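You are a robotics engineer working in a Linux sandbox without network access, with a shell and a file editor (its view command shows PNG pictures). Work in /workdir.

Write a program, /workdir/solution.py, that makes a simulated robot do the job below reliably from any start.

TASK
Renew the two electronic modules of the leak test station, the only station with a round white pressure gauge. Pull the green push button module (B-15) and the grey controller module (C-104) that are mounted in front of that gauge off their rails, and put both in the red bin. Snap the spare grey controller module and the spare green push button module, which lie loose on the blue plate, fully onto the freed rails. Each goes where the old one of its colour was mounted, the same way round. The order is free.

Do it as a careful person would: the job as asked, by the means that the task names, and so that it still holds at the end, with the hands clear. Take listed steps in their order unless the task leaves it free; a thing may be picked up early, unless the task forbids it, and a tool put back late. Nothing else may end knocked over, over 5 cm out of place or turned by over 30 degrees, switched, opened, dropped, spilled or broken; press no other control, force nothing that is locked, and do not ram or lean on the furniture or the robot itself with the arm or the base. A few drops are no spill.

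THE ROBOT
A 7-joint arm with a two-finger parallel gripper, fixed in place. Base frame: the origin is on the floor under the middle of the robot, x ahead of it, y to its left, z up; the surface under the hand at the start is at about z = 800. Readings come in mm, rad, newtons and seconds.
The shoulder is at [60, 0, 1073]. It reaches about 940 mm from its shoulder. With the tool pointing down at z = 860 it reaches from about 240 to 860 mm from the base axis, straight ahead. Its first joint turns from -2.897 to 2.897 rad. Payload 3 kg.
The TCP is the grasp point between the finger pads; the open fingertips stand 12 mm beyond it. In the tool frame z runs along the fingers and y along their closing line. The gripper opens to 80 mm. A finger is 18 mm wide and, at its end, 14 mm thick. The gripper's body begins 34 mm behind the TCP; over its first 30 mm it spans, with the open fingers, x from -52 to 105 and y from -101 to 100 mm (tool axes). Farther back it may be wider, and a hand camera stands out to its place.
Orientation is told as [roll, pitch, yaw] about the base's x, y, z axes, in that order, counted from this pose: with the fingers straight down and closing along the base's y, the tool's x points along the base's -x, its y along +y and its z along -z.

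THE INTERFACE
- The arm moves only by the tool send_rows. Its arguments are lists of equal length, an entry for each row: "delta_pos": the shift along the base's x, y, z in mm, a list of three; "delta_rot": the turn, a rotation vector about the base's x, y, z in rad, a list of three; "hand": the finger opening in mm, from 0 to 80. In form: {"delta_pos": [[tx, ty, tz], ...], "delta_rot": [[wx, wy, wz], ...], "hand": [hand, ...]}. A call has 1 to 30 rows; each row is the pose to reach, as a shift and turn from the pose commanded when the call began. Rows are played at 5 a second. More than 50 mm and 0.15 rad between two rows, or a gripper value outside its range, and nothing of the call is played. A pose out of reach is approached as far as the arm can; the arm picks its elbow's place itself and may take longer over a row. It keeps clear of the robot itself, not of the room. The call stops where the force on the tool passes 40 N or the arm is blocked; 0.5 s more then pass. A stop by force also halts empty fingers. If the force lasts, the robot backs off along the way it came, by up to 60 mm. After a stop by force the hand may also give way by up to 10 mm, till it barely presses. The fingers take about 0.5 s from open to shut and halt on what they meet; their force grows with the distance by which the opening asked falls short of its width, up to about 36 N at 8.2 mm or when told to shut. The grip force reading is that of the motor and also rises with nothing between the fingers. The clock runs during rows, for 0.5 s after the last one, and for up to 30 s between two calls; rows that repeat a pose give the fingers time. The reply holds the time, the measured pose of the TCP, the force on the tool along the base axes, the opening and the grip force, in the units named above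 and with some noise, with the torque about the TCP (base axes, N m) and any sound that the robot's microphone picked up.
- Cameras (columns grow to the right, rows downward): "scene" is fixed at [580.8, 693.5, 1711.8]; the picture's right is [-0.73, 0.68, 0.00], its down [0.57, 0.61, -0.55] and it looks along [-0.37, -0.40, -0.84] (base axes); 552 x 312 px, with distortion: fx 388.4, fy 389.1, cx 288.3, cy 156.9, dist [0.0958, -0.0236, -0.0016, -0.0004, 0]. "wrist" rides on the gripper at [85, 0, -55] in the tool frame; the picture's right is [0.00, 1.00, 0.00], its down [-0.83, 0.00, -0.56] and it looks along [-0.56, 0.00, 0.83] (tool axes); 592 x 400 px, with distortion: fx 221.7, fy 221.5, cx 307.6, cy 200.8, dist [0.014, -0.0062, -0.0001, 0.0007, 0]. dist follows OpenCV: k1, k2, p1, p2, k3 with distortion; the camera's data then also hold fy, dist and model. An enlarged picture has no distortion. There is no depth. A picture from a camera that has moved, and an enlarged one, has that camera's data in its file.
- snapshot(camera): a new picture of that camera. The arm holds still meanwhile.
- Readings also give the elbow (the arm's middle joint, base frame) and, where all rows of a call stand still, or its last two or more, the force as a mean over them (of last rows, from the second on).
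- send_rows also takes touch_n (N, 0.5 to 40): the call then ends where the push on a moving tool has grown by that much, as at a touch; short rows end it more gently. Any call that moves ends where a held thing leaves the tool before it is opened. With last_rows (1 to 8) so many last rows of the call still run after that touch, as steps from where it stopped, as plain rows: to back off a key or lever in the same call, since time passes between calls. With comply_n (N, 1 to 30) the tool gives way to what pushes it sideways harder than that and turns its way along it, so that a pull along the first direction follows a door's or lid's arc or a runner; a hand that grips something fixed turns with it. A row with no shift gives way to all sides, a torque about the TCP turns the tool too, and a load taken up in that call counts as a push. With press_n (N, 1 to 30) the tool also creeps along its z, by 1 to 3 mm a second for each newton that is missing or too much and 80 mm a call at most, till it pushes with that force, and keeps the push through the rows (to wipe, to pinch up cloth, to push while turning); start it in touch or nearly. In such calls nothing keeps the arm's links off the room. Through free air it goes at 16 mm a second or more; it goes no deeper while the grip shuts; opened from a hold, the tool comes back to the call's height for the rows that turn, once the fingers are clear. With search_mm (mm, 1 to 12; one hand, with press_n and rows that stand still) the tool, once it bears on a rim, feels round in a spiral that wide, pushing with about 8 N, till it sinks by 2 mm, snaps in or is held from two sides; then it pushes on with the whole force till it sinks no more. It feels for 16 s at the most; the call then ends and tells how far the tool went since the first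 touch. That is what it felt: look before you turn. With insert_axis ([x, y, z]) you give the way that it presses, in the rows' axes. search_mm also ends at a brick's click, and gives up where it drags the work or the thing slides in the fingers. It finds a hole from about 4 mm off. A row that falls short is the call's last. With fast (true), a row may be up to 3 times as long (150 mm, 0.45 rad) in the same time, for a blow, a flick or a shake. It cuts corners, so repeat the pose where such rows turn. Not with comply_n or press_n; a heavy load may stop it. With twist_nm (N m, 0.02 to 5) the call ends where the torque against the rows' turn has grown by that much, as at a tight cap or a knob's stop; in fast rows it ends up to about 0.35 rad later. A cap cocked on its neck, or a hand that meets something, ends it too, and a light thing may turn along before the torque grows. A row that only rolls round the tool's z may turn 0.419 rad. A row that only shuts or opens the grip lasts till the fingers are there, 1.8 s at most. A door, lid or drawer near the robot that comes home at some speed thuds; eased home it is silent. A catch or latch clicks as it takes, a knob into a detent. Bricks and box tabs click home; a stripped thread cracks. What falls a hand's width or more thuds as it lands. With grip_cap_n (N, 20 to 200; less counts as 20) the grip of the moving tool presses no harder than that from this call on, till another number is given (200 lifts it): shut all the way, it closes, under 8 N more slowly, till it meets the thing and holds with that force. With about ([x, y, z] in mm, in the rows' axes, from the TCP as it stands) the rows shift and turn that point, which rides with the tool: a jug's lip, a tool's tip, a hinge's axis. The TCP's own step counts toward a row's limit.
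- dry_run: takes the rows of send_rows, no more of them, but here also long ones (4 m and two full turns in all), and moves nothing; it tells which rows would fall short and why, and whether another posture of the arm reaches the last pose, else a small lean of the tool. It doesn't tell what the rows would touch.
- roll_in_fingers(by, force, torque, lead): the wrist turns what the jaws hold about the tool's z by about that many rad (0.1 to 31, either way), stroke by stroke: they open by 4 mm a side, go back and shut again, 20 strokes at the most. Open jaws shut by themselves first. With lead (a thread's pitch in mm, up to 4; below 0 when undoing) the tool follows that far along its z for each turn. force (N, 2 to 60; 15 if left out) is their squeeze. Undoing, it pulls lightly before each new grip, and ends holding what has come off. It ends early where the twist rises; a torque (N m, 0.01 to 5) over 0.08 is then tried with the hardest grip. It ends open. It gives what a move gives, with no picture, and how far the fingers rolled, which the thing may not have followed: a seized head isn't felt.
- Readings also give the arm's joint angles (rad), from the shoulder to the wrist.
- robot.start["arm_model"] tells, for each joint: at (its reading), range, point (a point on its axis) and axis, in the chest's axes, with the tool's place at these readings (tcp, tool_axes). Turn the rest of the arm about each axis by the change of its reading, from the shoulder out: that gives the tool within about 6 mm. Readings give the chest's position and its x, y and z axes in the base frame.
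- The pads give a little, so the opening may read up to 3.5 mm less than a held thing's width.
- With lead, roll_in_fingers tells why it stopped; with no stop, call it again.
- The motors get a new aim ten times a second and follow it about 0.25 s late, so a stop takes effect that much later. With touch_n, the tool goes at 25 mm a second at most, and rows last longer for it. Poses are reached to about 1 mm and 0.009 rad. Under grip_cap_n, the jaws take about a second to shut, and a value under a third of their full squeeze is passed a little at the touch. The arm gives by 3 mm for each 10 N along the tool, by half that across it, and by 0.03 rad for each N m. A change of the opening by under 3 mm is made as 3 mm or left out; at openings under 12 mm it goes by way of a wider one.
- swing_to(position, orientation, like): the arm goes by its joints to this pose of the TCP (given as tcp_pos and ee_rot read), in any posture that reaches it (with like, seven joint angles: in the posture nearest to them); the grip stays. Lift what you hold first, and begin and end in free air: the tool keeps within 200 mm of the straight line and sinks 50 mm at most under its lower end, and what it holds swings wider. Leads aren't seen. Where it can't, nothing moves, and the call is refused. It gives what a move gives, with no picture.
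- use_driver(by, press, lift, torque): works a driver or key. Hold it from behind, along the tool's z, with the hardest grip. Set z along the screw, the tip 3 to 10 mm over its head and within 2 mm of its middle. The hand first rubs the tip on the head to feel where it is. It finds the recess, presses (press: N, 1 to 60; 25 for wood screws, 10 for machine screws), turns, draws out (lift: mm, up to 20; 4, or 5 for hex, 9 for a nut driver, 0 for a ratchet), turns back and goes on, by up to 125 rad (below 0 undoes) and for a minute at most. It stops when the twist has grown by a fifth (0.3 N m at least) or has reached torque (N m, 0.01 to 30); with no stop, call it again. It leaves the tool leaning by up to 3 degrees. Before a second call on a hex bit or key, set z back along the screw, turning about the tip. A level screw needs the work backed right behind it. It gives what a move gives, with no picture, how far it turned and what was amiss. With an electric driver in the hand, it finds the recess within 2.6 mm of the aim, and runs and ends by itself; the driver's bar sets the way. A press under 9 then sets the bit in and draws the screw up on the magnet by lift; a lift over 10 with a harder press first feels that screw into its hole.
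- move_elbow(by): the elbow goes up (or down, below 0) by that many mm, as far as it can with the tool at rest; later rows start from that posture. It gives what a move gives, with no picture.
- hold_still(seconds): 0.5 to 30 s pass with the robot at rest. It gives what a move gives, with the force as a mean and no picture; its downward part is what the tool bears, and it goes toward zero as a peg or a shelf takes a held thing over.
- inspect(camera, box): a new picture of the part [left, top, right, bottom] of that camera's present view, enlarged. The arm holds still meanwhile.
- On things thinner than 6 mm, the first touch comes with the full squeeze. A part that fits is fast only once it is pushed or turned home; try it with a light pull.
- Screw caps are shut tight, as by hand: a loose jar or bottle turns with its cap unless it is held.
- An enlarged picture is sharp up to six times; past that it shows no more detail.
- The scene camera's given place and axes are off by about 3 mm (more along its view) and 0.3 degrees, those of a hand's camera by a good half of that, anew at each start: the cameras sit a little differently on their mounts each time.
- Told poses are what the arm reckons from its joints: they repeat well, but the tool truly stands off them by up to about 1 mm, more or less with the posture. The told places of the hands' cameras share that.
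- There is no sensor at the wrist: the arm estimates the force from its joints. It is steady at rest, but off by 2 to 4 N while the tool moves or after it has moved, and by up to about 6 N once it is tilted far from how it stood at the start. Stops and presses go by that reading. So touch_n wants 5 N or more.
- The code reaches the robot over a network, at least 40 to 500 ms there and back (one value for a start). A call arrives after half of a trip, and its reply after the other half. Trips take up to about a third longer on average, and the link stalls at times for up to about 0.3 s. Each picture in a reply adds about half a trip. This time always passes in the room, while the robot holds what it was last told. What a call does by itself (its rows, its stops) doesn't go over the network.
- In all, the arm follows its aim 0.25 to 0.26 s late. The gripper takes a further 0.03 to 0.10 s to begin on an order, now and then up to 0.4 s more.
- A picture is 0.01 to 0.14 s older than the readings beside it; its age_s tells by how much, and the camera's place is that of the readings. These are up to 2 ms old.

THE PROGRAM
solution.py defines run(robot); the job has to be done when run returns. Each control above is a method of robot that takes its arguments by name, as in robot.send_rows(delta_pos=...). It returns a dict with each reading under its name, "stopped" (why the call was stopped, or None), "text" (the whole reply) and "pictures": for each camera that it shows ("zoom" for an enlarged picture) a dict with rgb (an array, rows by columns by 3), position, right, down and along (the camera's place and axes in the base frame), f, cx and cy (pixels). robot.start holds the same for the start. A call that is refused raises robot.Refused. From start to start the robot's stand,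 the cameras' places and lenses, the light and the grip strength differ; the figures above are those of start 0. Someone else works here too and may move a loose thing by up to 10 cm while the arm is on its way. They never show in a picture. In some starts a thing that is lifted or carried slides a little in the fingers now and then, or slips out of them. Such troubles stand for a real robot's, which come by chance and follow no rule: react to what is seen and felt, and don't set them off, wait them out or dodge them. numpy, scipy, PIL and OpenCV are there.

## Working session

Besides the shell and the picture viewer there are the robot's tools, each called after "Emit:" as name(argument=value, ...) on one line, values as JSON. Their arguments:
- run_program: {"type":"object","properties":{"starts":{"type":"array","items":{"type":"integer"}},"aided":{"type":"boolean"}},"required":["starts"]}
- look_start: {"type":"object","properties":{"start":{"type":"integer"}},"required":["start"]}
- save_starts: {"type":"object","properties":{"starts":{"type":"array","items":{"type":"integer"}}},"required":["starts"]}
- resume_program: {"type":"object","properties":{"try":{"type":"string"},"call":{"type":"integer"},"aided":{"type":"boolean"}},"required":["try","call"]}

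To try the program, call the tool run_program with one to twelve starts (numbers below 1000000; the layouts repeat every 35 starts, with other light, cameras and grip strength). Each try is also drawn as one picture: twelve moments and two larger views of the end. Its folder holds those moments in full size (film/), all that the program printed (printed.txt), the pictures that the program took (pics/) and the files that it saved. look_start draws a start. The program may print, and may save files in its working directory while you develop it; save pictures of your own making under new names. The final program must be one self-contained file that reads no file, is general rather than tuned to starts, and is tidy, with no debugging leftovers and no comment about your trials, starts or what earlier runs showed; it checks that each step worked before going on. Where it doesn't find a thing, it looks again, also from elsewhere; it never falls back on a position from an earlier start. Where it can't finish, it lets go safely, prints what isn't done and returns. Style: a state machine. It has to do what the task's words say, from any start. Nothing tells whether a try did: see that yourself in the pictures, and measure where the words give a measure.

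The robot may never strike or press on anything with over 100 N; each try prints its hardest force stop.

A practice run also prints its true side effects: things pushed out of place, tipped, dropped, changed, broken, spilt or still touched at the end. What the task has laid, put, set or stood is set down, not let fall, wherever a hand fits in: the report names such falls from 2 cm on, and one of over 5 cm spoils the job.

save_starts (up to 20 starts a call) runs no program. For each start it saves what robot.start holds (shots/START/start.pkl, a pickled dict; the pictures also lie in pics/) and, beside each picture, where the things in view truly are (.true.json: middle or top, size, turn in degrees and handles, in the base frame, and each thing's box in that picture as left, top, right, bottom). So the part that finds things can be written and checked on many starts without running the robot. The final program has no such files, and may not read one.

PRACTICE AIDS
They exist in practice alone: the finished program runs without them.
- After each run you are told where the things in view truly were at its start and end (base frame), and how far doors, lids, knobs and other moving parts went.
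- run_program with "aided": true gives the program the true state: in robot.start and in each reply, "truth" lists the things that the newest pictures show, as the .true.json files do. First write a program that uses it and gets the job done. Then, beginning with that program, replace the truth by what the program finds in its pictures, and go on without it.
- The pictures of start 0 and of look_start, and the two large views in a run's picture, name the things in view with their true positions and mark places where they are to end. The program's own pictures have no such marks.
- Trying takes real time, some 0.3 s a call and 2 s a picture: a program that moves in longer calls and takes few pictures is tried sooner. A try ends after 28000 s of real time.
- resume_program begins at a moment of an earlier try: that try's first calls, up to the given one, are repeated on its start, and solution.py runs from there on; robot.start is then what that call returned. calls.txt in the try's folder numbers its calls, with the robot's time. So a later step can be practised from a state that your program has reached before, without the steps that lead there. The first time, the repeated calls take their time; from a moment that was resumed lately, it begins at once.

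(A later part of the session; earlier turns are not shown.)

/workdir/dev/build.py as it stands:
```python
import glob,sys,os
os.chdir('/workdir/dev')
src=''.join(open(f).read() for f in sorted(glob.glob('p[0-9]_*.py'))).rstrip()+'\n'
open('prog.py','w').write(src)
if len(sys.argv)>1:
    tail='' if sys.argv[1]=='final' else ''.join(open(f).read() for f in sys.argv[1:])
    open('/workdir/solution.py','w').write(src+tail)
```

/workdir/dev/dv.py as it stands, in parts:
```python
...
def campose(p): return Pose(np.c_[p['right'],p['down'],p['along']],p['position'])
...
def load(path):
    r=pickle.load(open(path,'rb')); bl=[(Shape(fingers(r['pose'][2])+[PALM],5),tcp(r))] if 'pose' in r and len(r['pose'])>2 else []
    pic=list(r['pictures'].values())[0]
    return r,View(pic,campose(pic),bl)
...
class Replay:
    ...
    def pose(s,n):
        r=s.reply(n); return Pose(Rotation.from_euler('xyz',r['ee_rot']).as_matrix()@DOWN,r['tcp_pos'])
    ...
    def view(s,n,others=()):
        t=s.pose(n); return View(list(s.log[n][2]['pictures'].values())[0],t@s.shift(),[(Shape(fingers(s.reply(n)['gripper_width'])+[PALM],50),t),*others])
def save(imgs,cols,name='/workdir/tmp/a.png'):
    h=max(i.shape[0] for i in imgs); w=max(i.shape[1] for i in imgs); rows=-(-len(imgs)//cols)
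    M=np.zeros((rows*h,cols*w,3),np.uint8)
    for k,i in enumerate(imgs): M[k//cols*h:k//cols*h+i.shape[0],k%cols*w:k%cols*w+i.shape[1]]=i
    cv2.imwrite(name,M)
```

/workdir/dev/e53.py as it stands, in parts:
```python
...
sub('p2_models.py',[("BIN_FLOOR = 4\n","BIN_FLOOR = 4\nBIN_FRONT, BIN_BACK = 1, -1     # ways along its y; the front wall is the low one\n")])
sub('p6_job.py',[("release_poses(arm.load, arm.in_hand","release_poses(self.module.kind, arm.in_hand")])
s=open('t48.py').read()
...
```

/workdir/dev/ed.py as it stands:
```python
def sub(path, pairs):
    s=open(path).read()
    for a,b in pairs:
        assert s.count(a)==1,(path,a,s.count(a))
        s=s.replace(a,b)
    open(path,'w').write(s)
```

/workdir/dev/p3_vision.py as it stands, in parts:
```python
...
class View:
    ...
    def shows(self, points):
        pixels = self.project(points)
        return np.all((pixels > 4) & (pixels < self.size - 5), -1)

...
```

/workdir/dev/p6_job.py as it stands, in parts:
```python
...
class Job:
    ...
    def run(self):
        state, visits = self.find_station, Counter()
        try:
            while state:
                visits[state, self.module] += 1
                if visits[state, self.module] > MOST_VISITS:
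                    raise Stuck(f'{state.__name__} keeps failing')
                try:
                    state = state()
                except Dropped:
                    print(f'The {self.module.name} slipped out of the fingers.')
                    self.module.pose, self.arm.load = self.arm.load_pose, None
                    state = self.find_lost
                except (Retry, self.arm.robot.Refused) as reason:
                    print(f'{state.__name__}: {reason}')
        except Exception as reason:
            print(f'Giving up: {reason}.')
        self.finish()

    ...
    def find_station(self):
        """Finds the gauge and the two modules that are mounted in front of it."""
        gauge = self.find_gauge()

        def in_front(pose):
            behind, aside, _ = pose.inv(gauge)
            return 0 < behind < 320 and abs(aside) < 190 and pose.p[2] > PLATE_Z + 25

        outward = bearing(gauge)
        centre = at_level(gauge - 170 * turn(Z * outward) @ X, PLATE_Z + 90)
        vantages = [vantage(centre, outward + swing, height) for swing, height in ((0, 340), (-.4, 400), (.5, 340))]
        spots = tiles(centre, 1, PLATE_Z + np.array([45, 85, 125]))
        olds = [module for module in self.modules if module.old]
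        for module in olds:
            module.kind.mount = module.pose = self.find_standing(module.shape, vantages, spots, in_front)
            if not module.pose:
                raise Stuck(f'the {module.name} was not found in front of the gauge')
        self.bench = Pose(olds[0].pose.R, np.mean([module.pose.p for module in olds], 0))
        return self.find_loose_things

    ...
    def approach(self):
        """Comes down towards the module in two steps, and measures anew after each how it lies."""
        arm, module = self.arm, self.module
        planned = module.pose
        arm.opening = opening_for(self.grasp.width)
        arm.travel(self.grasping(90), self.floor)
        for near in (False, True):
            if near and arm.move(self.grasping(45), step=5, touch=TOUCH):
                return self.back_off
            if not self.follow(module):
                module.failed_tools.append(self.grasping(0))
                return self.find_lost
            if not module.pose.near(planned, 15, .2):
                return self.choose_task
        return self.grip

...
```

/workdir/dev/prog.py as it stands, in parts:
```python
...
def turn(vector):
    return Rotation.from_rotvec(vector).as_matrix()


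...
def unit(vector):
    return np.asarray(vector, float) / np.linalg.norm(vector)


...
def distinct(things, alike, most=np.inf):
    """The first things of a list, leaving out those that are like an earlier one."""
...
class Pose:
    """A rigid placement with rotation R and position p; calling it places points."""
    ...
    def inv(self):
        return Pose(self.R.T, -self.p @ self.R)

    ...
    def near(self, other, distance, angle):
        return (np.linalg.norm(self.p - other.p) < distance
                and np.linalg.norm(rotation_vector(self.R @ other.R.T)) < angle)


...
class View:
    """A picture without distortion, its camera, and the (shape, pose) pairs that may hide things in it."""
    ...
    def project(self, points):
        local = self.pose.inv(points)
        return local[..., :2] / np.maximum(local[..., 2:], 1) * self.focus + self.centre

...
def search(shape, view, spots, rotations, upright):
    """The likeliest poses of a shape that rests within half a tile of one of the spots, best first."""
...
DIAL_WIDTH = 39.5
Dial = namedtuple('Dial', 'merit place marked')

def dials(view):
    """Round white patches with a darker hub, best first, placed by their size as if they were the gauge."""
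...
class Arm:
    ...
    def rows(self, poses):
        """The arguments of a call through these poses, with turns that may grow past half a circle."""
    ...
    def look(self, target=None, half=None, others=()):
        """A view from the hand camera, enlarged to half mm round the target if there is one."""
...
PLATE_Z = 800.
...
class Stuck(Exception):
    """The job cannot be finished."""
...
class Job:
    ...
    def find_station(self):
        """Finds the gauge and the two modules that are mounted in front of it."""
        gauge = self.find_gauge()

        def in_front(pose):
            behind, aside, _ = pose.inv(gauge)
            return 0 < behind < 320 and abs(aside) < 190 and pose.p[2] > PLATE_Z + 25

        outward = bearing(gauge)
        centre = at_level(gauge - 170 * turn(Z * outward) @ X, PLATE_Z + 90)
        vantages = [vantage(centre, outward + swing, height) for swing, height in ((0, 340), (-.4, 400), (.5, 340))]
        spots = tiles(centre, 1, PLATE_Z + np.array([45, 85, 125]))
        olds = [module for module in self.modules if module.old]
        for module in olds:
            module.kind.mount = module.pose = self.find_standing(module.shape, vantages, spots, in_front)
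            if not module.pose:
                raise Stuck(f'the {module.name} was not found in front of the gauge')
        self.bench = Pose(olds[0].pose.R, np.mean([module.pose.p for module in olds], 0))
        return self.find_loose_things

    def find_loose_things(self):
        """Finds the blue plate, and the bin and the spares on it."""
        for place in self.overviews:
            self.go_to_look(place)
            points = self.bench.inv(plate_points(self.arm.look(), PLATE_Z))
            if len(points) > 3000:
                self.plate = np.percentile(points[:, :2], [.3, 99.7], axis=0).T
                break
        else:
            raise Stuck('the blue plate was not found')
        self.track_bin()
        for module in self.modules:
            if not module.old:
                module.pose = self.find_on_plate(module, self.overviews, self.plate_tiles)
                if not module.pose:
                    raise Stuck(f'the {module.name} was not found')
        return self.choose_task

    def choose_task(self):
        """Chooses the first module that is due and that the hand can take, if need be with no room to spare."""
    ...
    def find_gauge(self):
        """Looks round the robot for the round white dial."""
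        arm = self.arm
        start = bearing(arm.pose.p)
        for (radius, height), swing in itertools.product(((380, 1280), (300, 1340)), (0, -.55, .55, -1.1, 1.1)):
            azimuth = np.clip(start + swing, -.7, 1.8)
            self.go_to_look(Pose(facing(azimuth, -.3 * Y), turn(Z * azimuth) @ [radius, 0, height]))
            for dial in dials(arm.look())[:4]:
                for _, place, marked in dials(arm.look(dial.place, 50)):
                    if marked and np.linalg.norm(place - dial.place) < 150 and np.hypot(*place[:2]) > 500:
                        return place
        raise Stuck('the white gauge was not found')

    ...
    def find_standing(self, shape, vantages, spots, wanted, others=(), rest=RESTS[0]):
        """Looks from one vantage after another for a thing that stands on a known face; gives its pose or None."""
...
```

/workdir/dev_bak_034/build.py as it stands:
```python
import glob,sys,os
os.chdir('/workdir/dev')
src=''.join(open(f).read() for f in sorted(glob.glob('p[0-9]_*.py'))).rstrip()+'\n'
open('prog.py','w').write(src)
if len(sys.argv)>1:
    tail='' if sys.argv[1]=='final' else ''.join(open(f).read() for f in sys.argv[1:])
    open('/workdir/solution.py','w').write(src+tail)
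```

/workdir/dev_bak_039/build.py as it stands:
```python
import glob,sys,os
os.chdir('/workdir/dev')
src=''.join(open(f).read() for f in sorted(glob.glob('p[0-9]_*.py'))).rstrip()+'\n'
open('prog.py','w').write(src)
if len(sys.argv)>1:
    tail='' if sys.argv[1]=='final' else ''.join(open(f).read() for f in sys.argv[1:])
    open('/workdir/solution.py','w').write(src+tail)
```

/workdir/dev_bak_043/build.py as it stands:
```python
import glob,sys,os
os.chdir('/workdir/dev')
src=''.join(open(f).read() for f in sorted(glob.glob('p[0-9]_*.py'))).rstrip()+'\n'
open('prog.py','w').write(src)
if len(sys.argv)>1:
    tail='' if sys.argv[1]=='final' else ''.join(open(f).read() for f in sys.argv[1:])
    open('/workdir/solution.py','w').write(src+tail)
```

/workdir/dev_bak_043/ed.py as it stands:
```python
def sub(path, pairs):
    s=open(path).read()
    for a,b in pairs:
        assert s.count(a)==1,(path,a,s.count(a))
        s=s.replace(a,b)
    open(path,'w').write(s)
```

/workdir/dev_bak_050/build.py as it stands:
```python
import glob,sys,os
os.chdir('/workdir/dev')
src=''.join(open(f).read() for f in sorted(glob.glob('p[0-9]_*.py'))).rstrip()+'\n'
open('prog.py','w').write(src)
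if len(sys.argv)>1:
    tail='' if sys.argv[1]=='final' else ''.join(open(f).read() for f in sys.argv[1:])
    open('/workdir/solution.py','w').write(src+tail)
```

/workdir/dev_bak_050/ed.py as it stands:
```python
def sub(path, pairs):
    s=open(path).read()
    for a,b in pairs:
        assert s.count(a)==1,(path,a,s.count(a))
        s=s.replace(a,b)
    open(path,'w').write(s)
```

View /workdir/tmp/a.png

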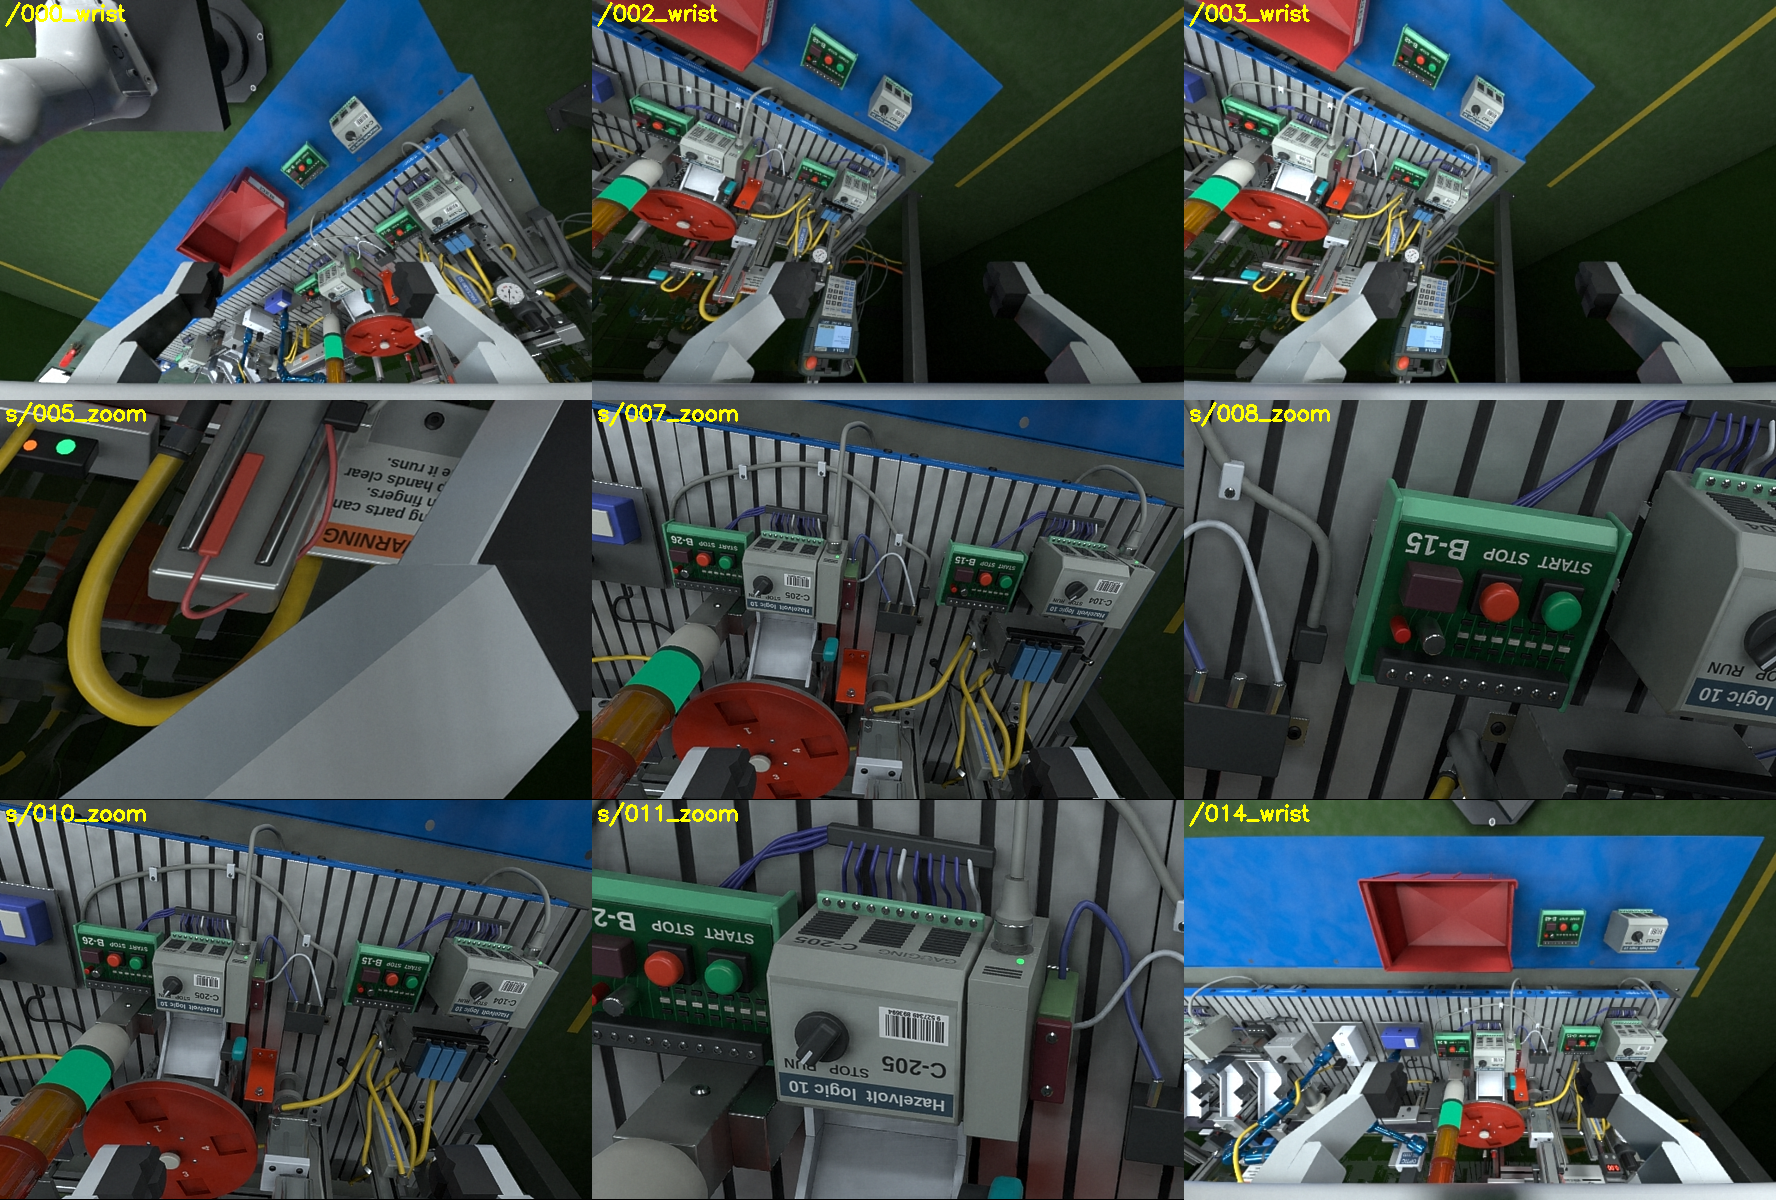

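```bash
cd /workdir/dev; cat > t51.py <<'E'
from dv import *
import re
def dials2(view):
    pale = view.rgb.min(2)
    cells = np.dstack(np.meshgrid(*[np.linspace(-1.4, 1.4, 57)] * 2))
    ring = np.linalg.norm(cells, axis=2)
    found = []
    for level in range(50, 230, 10):
        for contour in cv2.findContours(np.uint8(pale > level), cv2.RETR_LIST, cv2.CHAIN_APPROX_NONE)[0]:
            if len(contour) < 24: continue
            centre, axes, angle = cv2.fitEllipse(contour)
            if not min(axes) > max(8, .5 * max(axes)): continue
            stretch = turn(Z * np.radians(angle))[:2, :2] * axes / 2
            rough = np.std(np.linalg.norm((contour[:, 0] - centre) @ np.linalg.inv(stretch).T, axis=1))
            if rough > .07: continue
            disc = cv2.remap(pale, np.float32(cells @ stretch.T + centre), None, cv2.INTER_LINEAR)
            disc = disc / max(np.percentile(disc[ring < .85], 75), 1)
            rim, hub = np.median(disc[(ring > 1.15) & (ring < 1.4)]), disc[ring < .2].min()
            rays = view.rays(contour[::1 + len(contour) // 80, 0])
            rays /= np.linalg.norm(rays, axis=1)[:, None]
            distance = DIAL_WIDTH / (np.arccos((rays @ rays.T).min()) + .5 / view.focus[0])
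            if rim < .7 and hub < .9 and 200 < distance < 1000:
                marks = cv2.connectedComponents(np.uint8((disc < .8) & (ring < .8)))[0] - 1
                place = view.pose.p + distance * unit(view.rays(np.array(centre)))
                marked = marks >= 4 and hub < .7 and np.median(disc[ring < .8]) > .85
                found.append(dict(merit=2 - rim - hub - 10 * rough,place=place,marked=marked,rough=rough,rim=rim,hub=hub,marks=marks,disc=disc,rim90=np.percentile(disc[(ring > 1.15) & (ring < 1.4)],85),size=max(axes),ratio=min(axes)/max(axes)))
    return distinct(sorted(found, key=lambda dial: -dial['merit']),lambda a, b: np.linalg.norm(view.project(a['place']) - view.project(b['place'])) <= 10)
ims=[]; rows=[]
for d in sorted(glob.glob('/workdir/runs/0[1-5]*_start*')):
    if int(d.split('/')[-1][:3])<14: continue
    for f in sorted(glob.glob(d+'/pics/*_zoom.png'))[:3]:
        j=json.load(open(f[:-3]+'json'))
        if j['f']<1200 or j['position'][2]<1295: continue
        j['rgb']=cv2.imread(f)[:,:,::-1]; v=View(j,campose(j))
        ds=[x for x in dials2(v) if x['marked']]
        for x in ds[:1]:
            rows.append((x['merit'],d[-12:],x['rough'],x['rim'],x['rim90'],x['hub'],x['marks'],x['size'],x['ratio'],x['place'][2],x['disc']))
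rows.sort(key=lambda r:r[0])
A=np.array([[r[0],*r[2:10]] for r in rows])
print(len(rows)); print('merit rough rim rim90 hub marks size ratio z')
for r in rows[:6]: print(r[1],np.round([r[0],*r[2:10]],3))
print(np.percentile(A,[0,2,10,50,90,98,100],axis=0).round(3))
save([cv2.cvtColor(cv2.resize(np.uint8(np.clip(r[-1]*200,0,255)),(114,114)),cv2.COLOR_GRAY2BGR) for r in rows[:48]],12)
E
python3 t51.py
```

```text
107
merit rough rim rim90 hub marks size ratio z
050_start184 [   0.855    0.028    0.56     1.067    0.307    5.     159.169    0.548 1119.762]
043_start169 [   1.362    0.007    0.391    0.486    0.173    8.      79.447    0.911 1027.659]
050_start180 [   1.364    0.007    0.384    0.493    0.18     7.      78.346    0.923 1032.588]
043_start167 [   1.366    0.016    0.318    0.465    0.153   13.      87.359    0.903 1042.208]
043_start172 [   1.375    0.007    0.391    0.484    0.163    9.      80.362    0.902 1035.113]
050_start186 [   1.384    0.007    0.398    0.515    0.146   11.      79.338    0.898 1028.795]
[[   0.855    0.004    0.158    0.364    0.027    5.      76.076    0.548  959.821]
 [   1.364    0.005    0.18     0.393    0.058    7.      77.625    0.553  962.8  ]
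 [   1.416    0.005    0.23     0.414    0.094    9.      80.345    0.599 1026.066]
 [   1.506    0.007    0.292    0.462    0.128   11.      94.878    0.791 1030.772]
 [   1.57     0.01     0.367    0.487    0.163   14.     156.829    0.916 1034.382]
 [   1.61     0.016    0.397    0.514    0.188   18.88   174.351    0.947 1038.2  ]
 [   1.648    0.028    0.56     1.067    0.307   21.     189.989    0.948 1119.762]]
```

View /workdir/tmp/a.png

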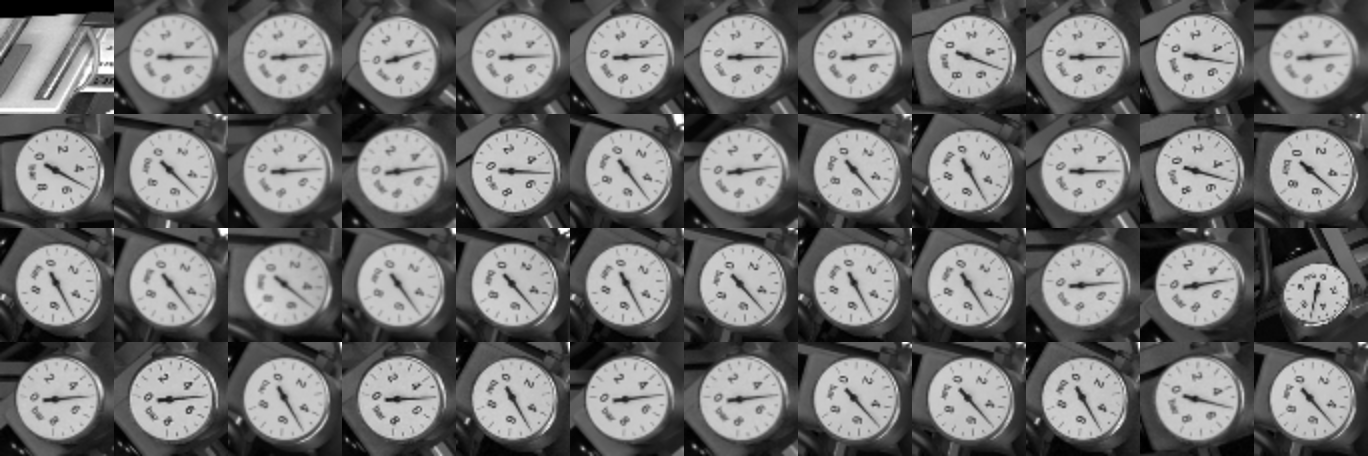

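```bash
cd /workdir/dev; cat >> t51.py <<'E'
print([ (r[1],round(r[9]),round(r[7]),round(r[8],2)) for r in rows if abs(r[9]-1031)>10])
E
python3 t51.py | tail -1; cat > e55.py <<'E'
from ed import sub
sub('p3_vision.py',[
("""            rim, hub = np.median(disc[(ring > 1.15) & (ring < 1.4)]), disc[ring < .2].min()
""","""            rim, hub = np.percentile(disc[(ring > 1.15) & (ring < 1.4)], [50, 85]), disc[ring < .2].min()
"""),
("if rim < .7 and hub < .9","if rim[0] < .7 and hub < .9"),
("""                marked = marks >= 4 and hub < .7 and np.median(disc[ring < .8]) > .85
                found.append(Dial(2 - rim - hub - 10 * rough, place, marked))
""","""                merit = 2 - rim[0] - hub - 10 * rough
                sure = merit > 1.15 and marks >= 4 and rim[1] < .75 and np.median(disc[ring < .8]) > .85
                found.append(Dial(merit, place, sure))
"""),
("'merit place marked'","'merit place sure'"),
])
sub('p6_job.py',[
("for _, place, marked in dials","for _, place, sure in dials"),("if marked and np","if sure and np"),
("dials(arm.look())[:4]","dials(arm.look())[:6]"),
("""        gauge = self.find_gauge()

        def in_front(pose):
            behind, aside, _ = pose.inv(gauge)
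            return 0 < behind < 320 and abs(aside) < 190 and pose.p[2] > PLATE_Z + 25
""","""        gauge, mounts = self.find_gauge(), []

        def in_front(pose):
            behind, aside, _ = pose.inv(gauge)
            return (0 < behind < 320 and abs(aside) < 190 and pose.p[2] > PLATE_Z + 25
                    and all(pose.near(mount, 150, .3) for mount in mounts))
"""),
("""        olds = [module for module in self.modules if module.old]
        for module in olds:
            module.kind.mount = module.pose = self.find_standing(module.shape, vantages, spots, in_front)
            if not module.pose:
                raise Stuck(f'the {module.name} was not found in front of the gauge')
        self.bench = Pose(olds[0].pose.R, np.mean([module.pose.p for module in olds], 0))
""","""        for module in self.modules:
            if module.old:
                module.kind.mount = module.pose = self.find_standing(module.shape, vantages, spots, in_front)
                if not module.pose:
                    raise Stuck(f'the {module.name} was not found in front of the gauge')
                mounts.append(module.pose)
        self.bench = Pose(mounts[0].R, np.mean([mount.p for mount in mounts], 0))
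"""),
])
E
python3 e55.py; python3 build.py; awk 'length>120' prog.py
```

```text
[('050_start184', 1120, 159, 0.55), ('043_start167', 1042, 87, 0.9), ('049_start157', 979, 118, 0.91), ('/018_start17', 973, 177, 0.7), ('/035_start28', 975, 117, 0.87), ('/034_start28', 961, 125, 0.86), ('/042_start13', 960, 101, 0.93), ('043_start166', 995, 190, 0.62), ('s/017_start3', 960, 128, 0.88), ('039_start142', 999, 155, 0.72), ('/042_start13', 999, 174, 0.66)]
```

```bash
cd /workdir/dev; grep -h find_gauge ../runs/049_start157/trace.txt ../runs/035_start28/trace.txt ../runs/042_start13/trace.txt ../runs/049_start145/trace.txt; cat > t52.py <<'E'
from dv import *
ims=[]
for d in ('049_start157','035_start28','042_start13','043_start166','039_start142','017_start3'):
    for f in sorted(glob.glob('/workdir/runs/'+d+'/pics/*_zoom.png'))[:3]:
        j=json.load(open(f[:-3]+'json'))
        if j['f']<1200 or j['position'][2]<1295: continue
        im=cv2.imread(f); j['rgb']=im[:,:,::-1]; v=View(j,campose(j))
        ds=dials(v); print(d,f[-12:],j['position'],j['f'],j['cx'],j['cy'],[(round(x.merit,2),x.place.round(),bool(x.sure)) for x in ds])
        ims.append(im)
save(ims,3)
E
python3 t52.py
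```

```text
  #4 find_gauge [ 393.5  825.2 1029.6] cam [ 85.1   2.2 -54.2] 3s
  #4 find_gauge [ 415.5  768.1 1041. ] cam [ 86.   -1.1 -57. ] 2s
  #12 find_gauge [ 392.4  817.5 1034.8] cam [ 86.2  -0.  -55.5] 3s
  #6 find_gauge [ 390.2  823.7 1029.4] cam [ 87.1  -1.1 -55.4] 3s
049_start157 005_zoom.png [31.0, 281.3, 1308.1] 1320.9 949.4 -108.1 [(np.float64(1.49), array([457., 910., 979.]), True), (np.float64(1.46), array([ 397.,  824., 1031.]), True), (np.float64(1.26), array([ 464.,  871., 1000.]), False), (np.float64(1.21), array([ 389., 1073.,  961.]), False)]
035_start28 005_zoom.png [39.8, 279.6, 1307.7] 1322.6 974.2 -78.7 [(np.float64(1.53), array([497., 877., 975.]), True), (np.float64(1.25), array([ 415.,  770., 1039.]), True)]
042_start13 007_zoom.png [-64.5, 275.4, 1307.6] 1316.2 1775.9 61.5 [(np.float64(1.59), array([446., 884., 999.]), True)]
042_start13 011_zoom.png [59.3, 276.0, 1307.0] 1320.9 727.4 -126.0 [(np.float64(1.62), array([469., 948., 938.]), False), (np.float64(1.53), array([473., 957., 960.]), True)]
043_start166 006_zoom.png [-57.3, 276.9, 1307.6] 1326.5 1838.8 114.2 [(np.float64(1.55), array([487., 847., 995.]), True)]
043_start166 009_zoom.png [95.9, 265.5, 1306.9] 1322.6 573.4 -126.6 [(np.float64(1.93), array([ 299.,  408., 1176.]), False), (np.float64(1.61), array([ 149.,  521., 1199.]), False), (np.float64(1.42), array([ 427.,  790., 1029.]), True)]
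039_start142 005_zoom.png [195.1, 203.8, 1308.2] 1324.3 1503.0 28.5 [(np.float64(1.57), array([928., 200., 999.]), True), (np.float64(1.32), array([ 816.,  201., 1049.]), True), (np.float64(1.0), array([ 554.,  167., 1146.]), False)]
017_start3 005_zoom.png [53.2, 277.3, 1306.6] 1332.2 889.4 -89.7 [(np.float64(1.75), array([ 257.,  467., 1168.]), False), (np.float64(1.7), array([ 250.,  470., 1170.]), False), (np.float64(1.56), array([512., 894., 960.]), True), (np.float64(1.54), array([ 429.,  783., 1031.]), True)]
```

View /workdir/tmp/a.png

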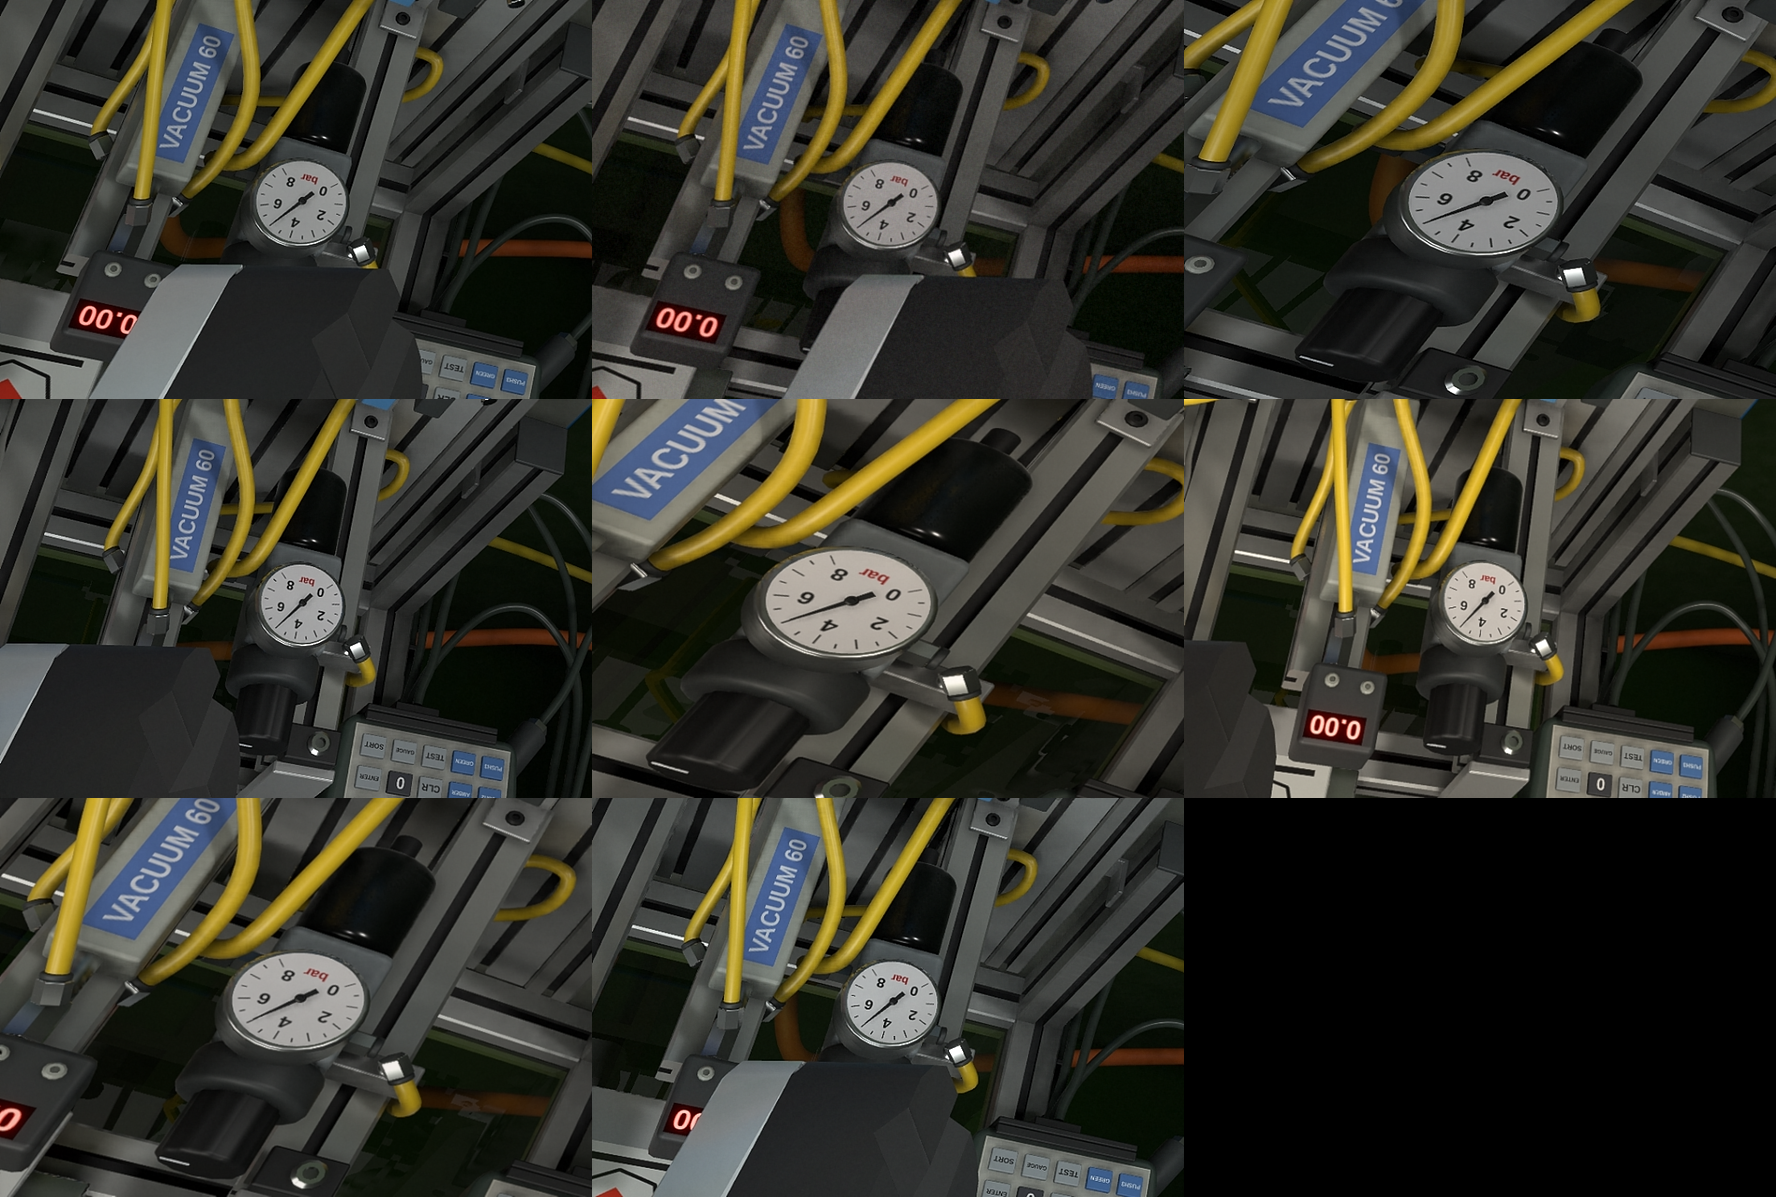

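```bash
cd /workdir/dev; cat > e56.py <<'E'
from ed import sub
sub('p3_vision.py',[
("            if rough > .07:\n","            if rough > .07 or cv2.contourArea(contour) < .85 * np.pi * np.linalg.det(stretch):\n"),
])
E
python3 e56.py; cat > t53.py <<'E'
from dv import *
import collections
def view(f):
    j=json.load(open(f[:-3]+'json')); j['rgb']=cv2.imread(f)[:,:,::-1]; return View(j,campose(j)),j
G=np.array([[851,201,1032],[428,789,1032],[393,824,1032],[499,789,1032],[393,753,1032]])
def off(p): return np.linalg.norm(G-p,axis=1).min()
errs=[]; ranks=collections.Counter(); miss=[]; false=[]; merits=[]
for d in sorted(glob.glob('/workdir/runs/0[1-5]*_start*')):
    if int(d.split('/')[-1][:3])<14: continue
    fs=sorted(glob.glob(d+'/pics/*_zoom.png'))
    for f in fs[:3]:
        v,j=view(f)
        if j['f']<1200 or j['position'][2]<1295: continue
        ds=[x for x in dials(v) if x.sure]
        if not ds:
            if any(v.shows(g) for g in G): miss.append(f[-30:])
        for x in ds: errs.append(round(off(x.place))); merits.append(x.merit)
    for f in sorted(glob.glob(d+'/pics/00[1-9]_wrist.png'))[:2]:
        v,j=view(f)
        ds=dials(v)
        r=[i for i,x in enumerate(ds) if off(x.place)<130]
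        ranks[r[0] if r else None]+=1
print(len(errs),sorted(errs)[-12:],np.round(sorted(merits)[:5],2)); print(ranks); print(miss)
E
python3 t53.py
```

```text
106 [10, 10, 10, 10, 11, 11, 12, 12, 13, 16, 19, 19] [1.36 1.36 1.37 1.37 1.38]
Counter({0: 211, None: 8, 1: 1})
['041_start155/pics/005_zoom.png']
```

```bash
cd /workdir/dev; python3 - <<'E'
from ed import sub
sub('p6_job.py',[("0 < behind < 320 and abs(aside) < 190","0 < behind < 300 and abs(aside) < 160")])
import glob,re,collections,numpy as np
D=collections.defaultdict(list)
for f in sorted(glob.glob('../runs/0[2-4]*/trace.txt')):
    st=None; seq=[]
    def flush():
        if seq and st: D[st+':'+str(key)].append((seq[:],f[8:20]))
    for l in open(f):
        m=re.match(r'#\d+ [\d.]+ (\w+) (\w+)',l)
        if m:
            flush(); st,key=m.groups(); seq=[]; continue
        m=re.search(r'confirm .* q([\d.]+)',l)
        if m: seq.append(float(m[1]))
    flush()
for k,v in D.items():
    if k.startswith(('find_lost','back_off')): continue
    if k.startswith('find_loose'):
        print(k,'bin first',np.percentile([max(s[:-2]) for s,_ in v if len(s)>2],[0,10,50]),'spares',np.percentile([min(s[-2:]) for s,_ in v],[0,10,50]))
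    else:
        a=sorted((min(s),r) for s,r in v); print(k,len(v),a[:4],np.median([x for x,_ in a]))
E
```

```text
find_station:push 8 [(0.73, '021_start1/t'), (0.74, '020_start15/'), (0.79, '021_start6/t'), (0.8, '020_start13/')] 0.8
find_loose_things:push bin first [0.61  0.617 0.62 ] spares [0.73  0.744 0.79 ]
take_old:push 8 [(0.77, '021_start1/t'), (0.83, '020_start13/'), (0.84, '020_start15/'), (0.84, '020_start17/')] 0.84
bin_old:push 3 [(0.65, '020_start17/'), (0.68, '020_start15/'), (0.71, '020_start13/')] 0.68
check_bin:push 3 [(0.66, '020_start17/'), (0.69, '020_start13/'), (0.69, '020_start15/')] 0.69
take_spare:push 3 [(0.84, '020_start17/'), (0.85, '020_start13/'), (0.87, '020_start15/')] 0.85
check_seat:push 3 [(0.86, '020_start17/'), (0.88, '020_start13/'), (0.88, '020_start15/')] 0.88
take_old:cont 3 [(0.79, '020_start15/'), (0.82, '020_start13/'), (0.83, '020_start17/')] 0.82
bin_old:cont 3 [(0.69, '020_start15/'), (0.71, '020_start17/'), (0.75, '020_start13/')] 0.71
check_bin:cont 3 [(0.79, '020_start13/'), (0.86, '020_start17/'), (0.93, '020_start15/')] 0.86
take_spare:cont 3 [(0.87, '020_start15/'), (0.88, '020_start13/'), (0.89, '020_start17/')] 0.88
check_seat:cont 3 [(0.8, '020_start15/'), (0.81, '020_start17/'), (0.84, '020_start13/')] 0.81
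find_station:None 41 [(0.22, '045_start174'), (0.33, '036_start30/'), (0.73, '032_start19/'), (0.74, '042_start15/')] 0.79
find_loose_things:None bin first [0.59 0.6  0.63] spares [0.72  0.76  0.795]
approach:po 73 [(0.16, '036_start31/'), (0.4, '035_start28/'), (0.65, '036_start31/'), (0.65, '036_start34/')] 0.81
bin_old:po 32 [(0.15, '031_start10/'), (0.31, '031_start7/t'), (0.39, '031_start2/t'), (0.59, '024_start7/t')] 0.69
check_bin:po 30 [(0.13, '024_start9/t'), (0.15, '036_start33/'), (0.24, '024_start7/t'), (0.26, '036_start30/')] 0.67
approach:ps 109 [(0.13, '031_start10/'), (0.16, '031_start2/t'), (0.2, '031_start7/t'), (0.65, '028_start9/t')] 0.81
check_seat:ps 31 [(0.77, '031_start7/t'), (0.8, '024_start7/t'), (0.8, '024_start8/t'), (0.82, '035_start29/')] 0.86
approach:co 61 [(0.66, '030_start9/t'), (0.71, '024_start8/t'), (0.71, '034_start27/'), (0.71, '034_start27/')] 0.81
approach:cs 68 [(0.11, '031_start2/t'), (0.12, '031_start10/'), (0.2, '031_start7/t'), (0.49, '034_start29/')] 0.86
check_seat:cs 30 [(0.76, '024_start8/t'), (0.76, '032_start19/'), (0.78, '031_start7/t'), (0.78, '032_start21/')] 0.82
bin_old:co 33 [(0.2, '031_start10/'), (0.2, '031_start2/t'), (0.33, '031_start7/t'), (0.61, '049_start170')] 0.68
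check_bin:co 33 [(0.21, '023_start5/t'), (0.55, '035_start27/'), (0.63, '024_start4/t'), (0.7, '024_start8/t')] 0.89
check_seats:ps 4 [(0.84, '049_start170'), (0.84, '049_start174'), (0.88, '049_start145'), (0.89, '049_start157')] 0.86
check_seats:cs 4 [(0.79, '049_start174'), (0.83, '049_start145'), (0.83, '049_start170'), (0.84, '049_start157')] 0.83
```

```bash
cd /workdir/dev; python3 build.py final; cp ../solution.py ../final_051.py; md5sum ../solution.py; awk 'length>120' ../solution.py
```

```text
40b2b5bc7d9af77f9fcbf39cf58826d4  ../solution.py
```

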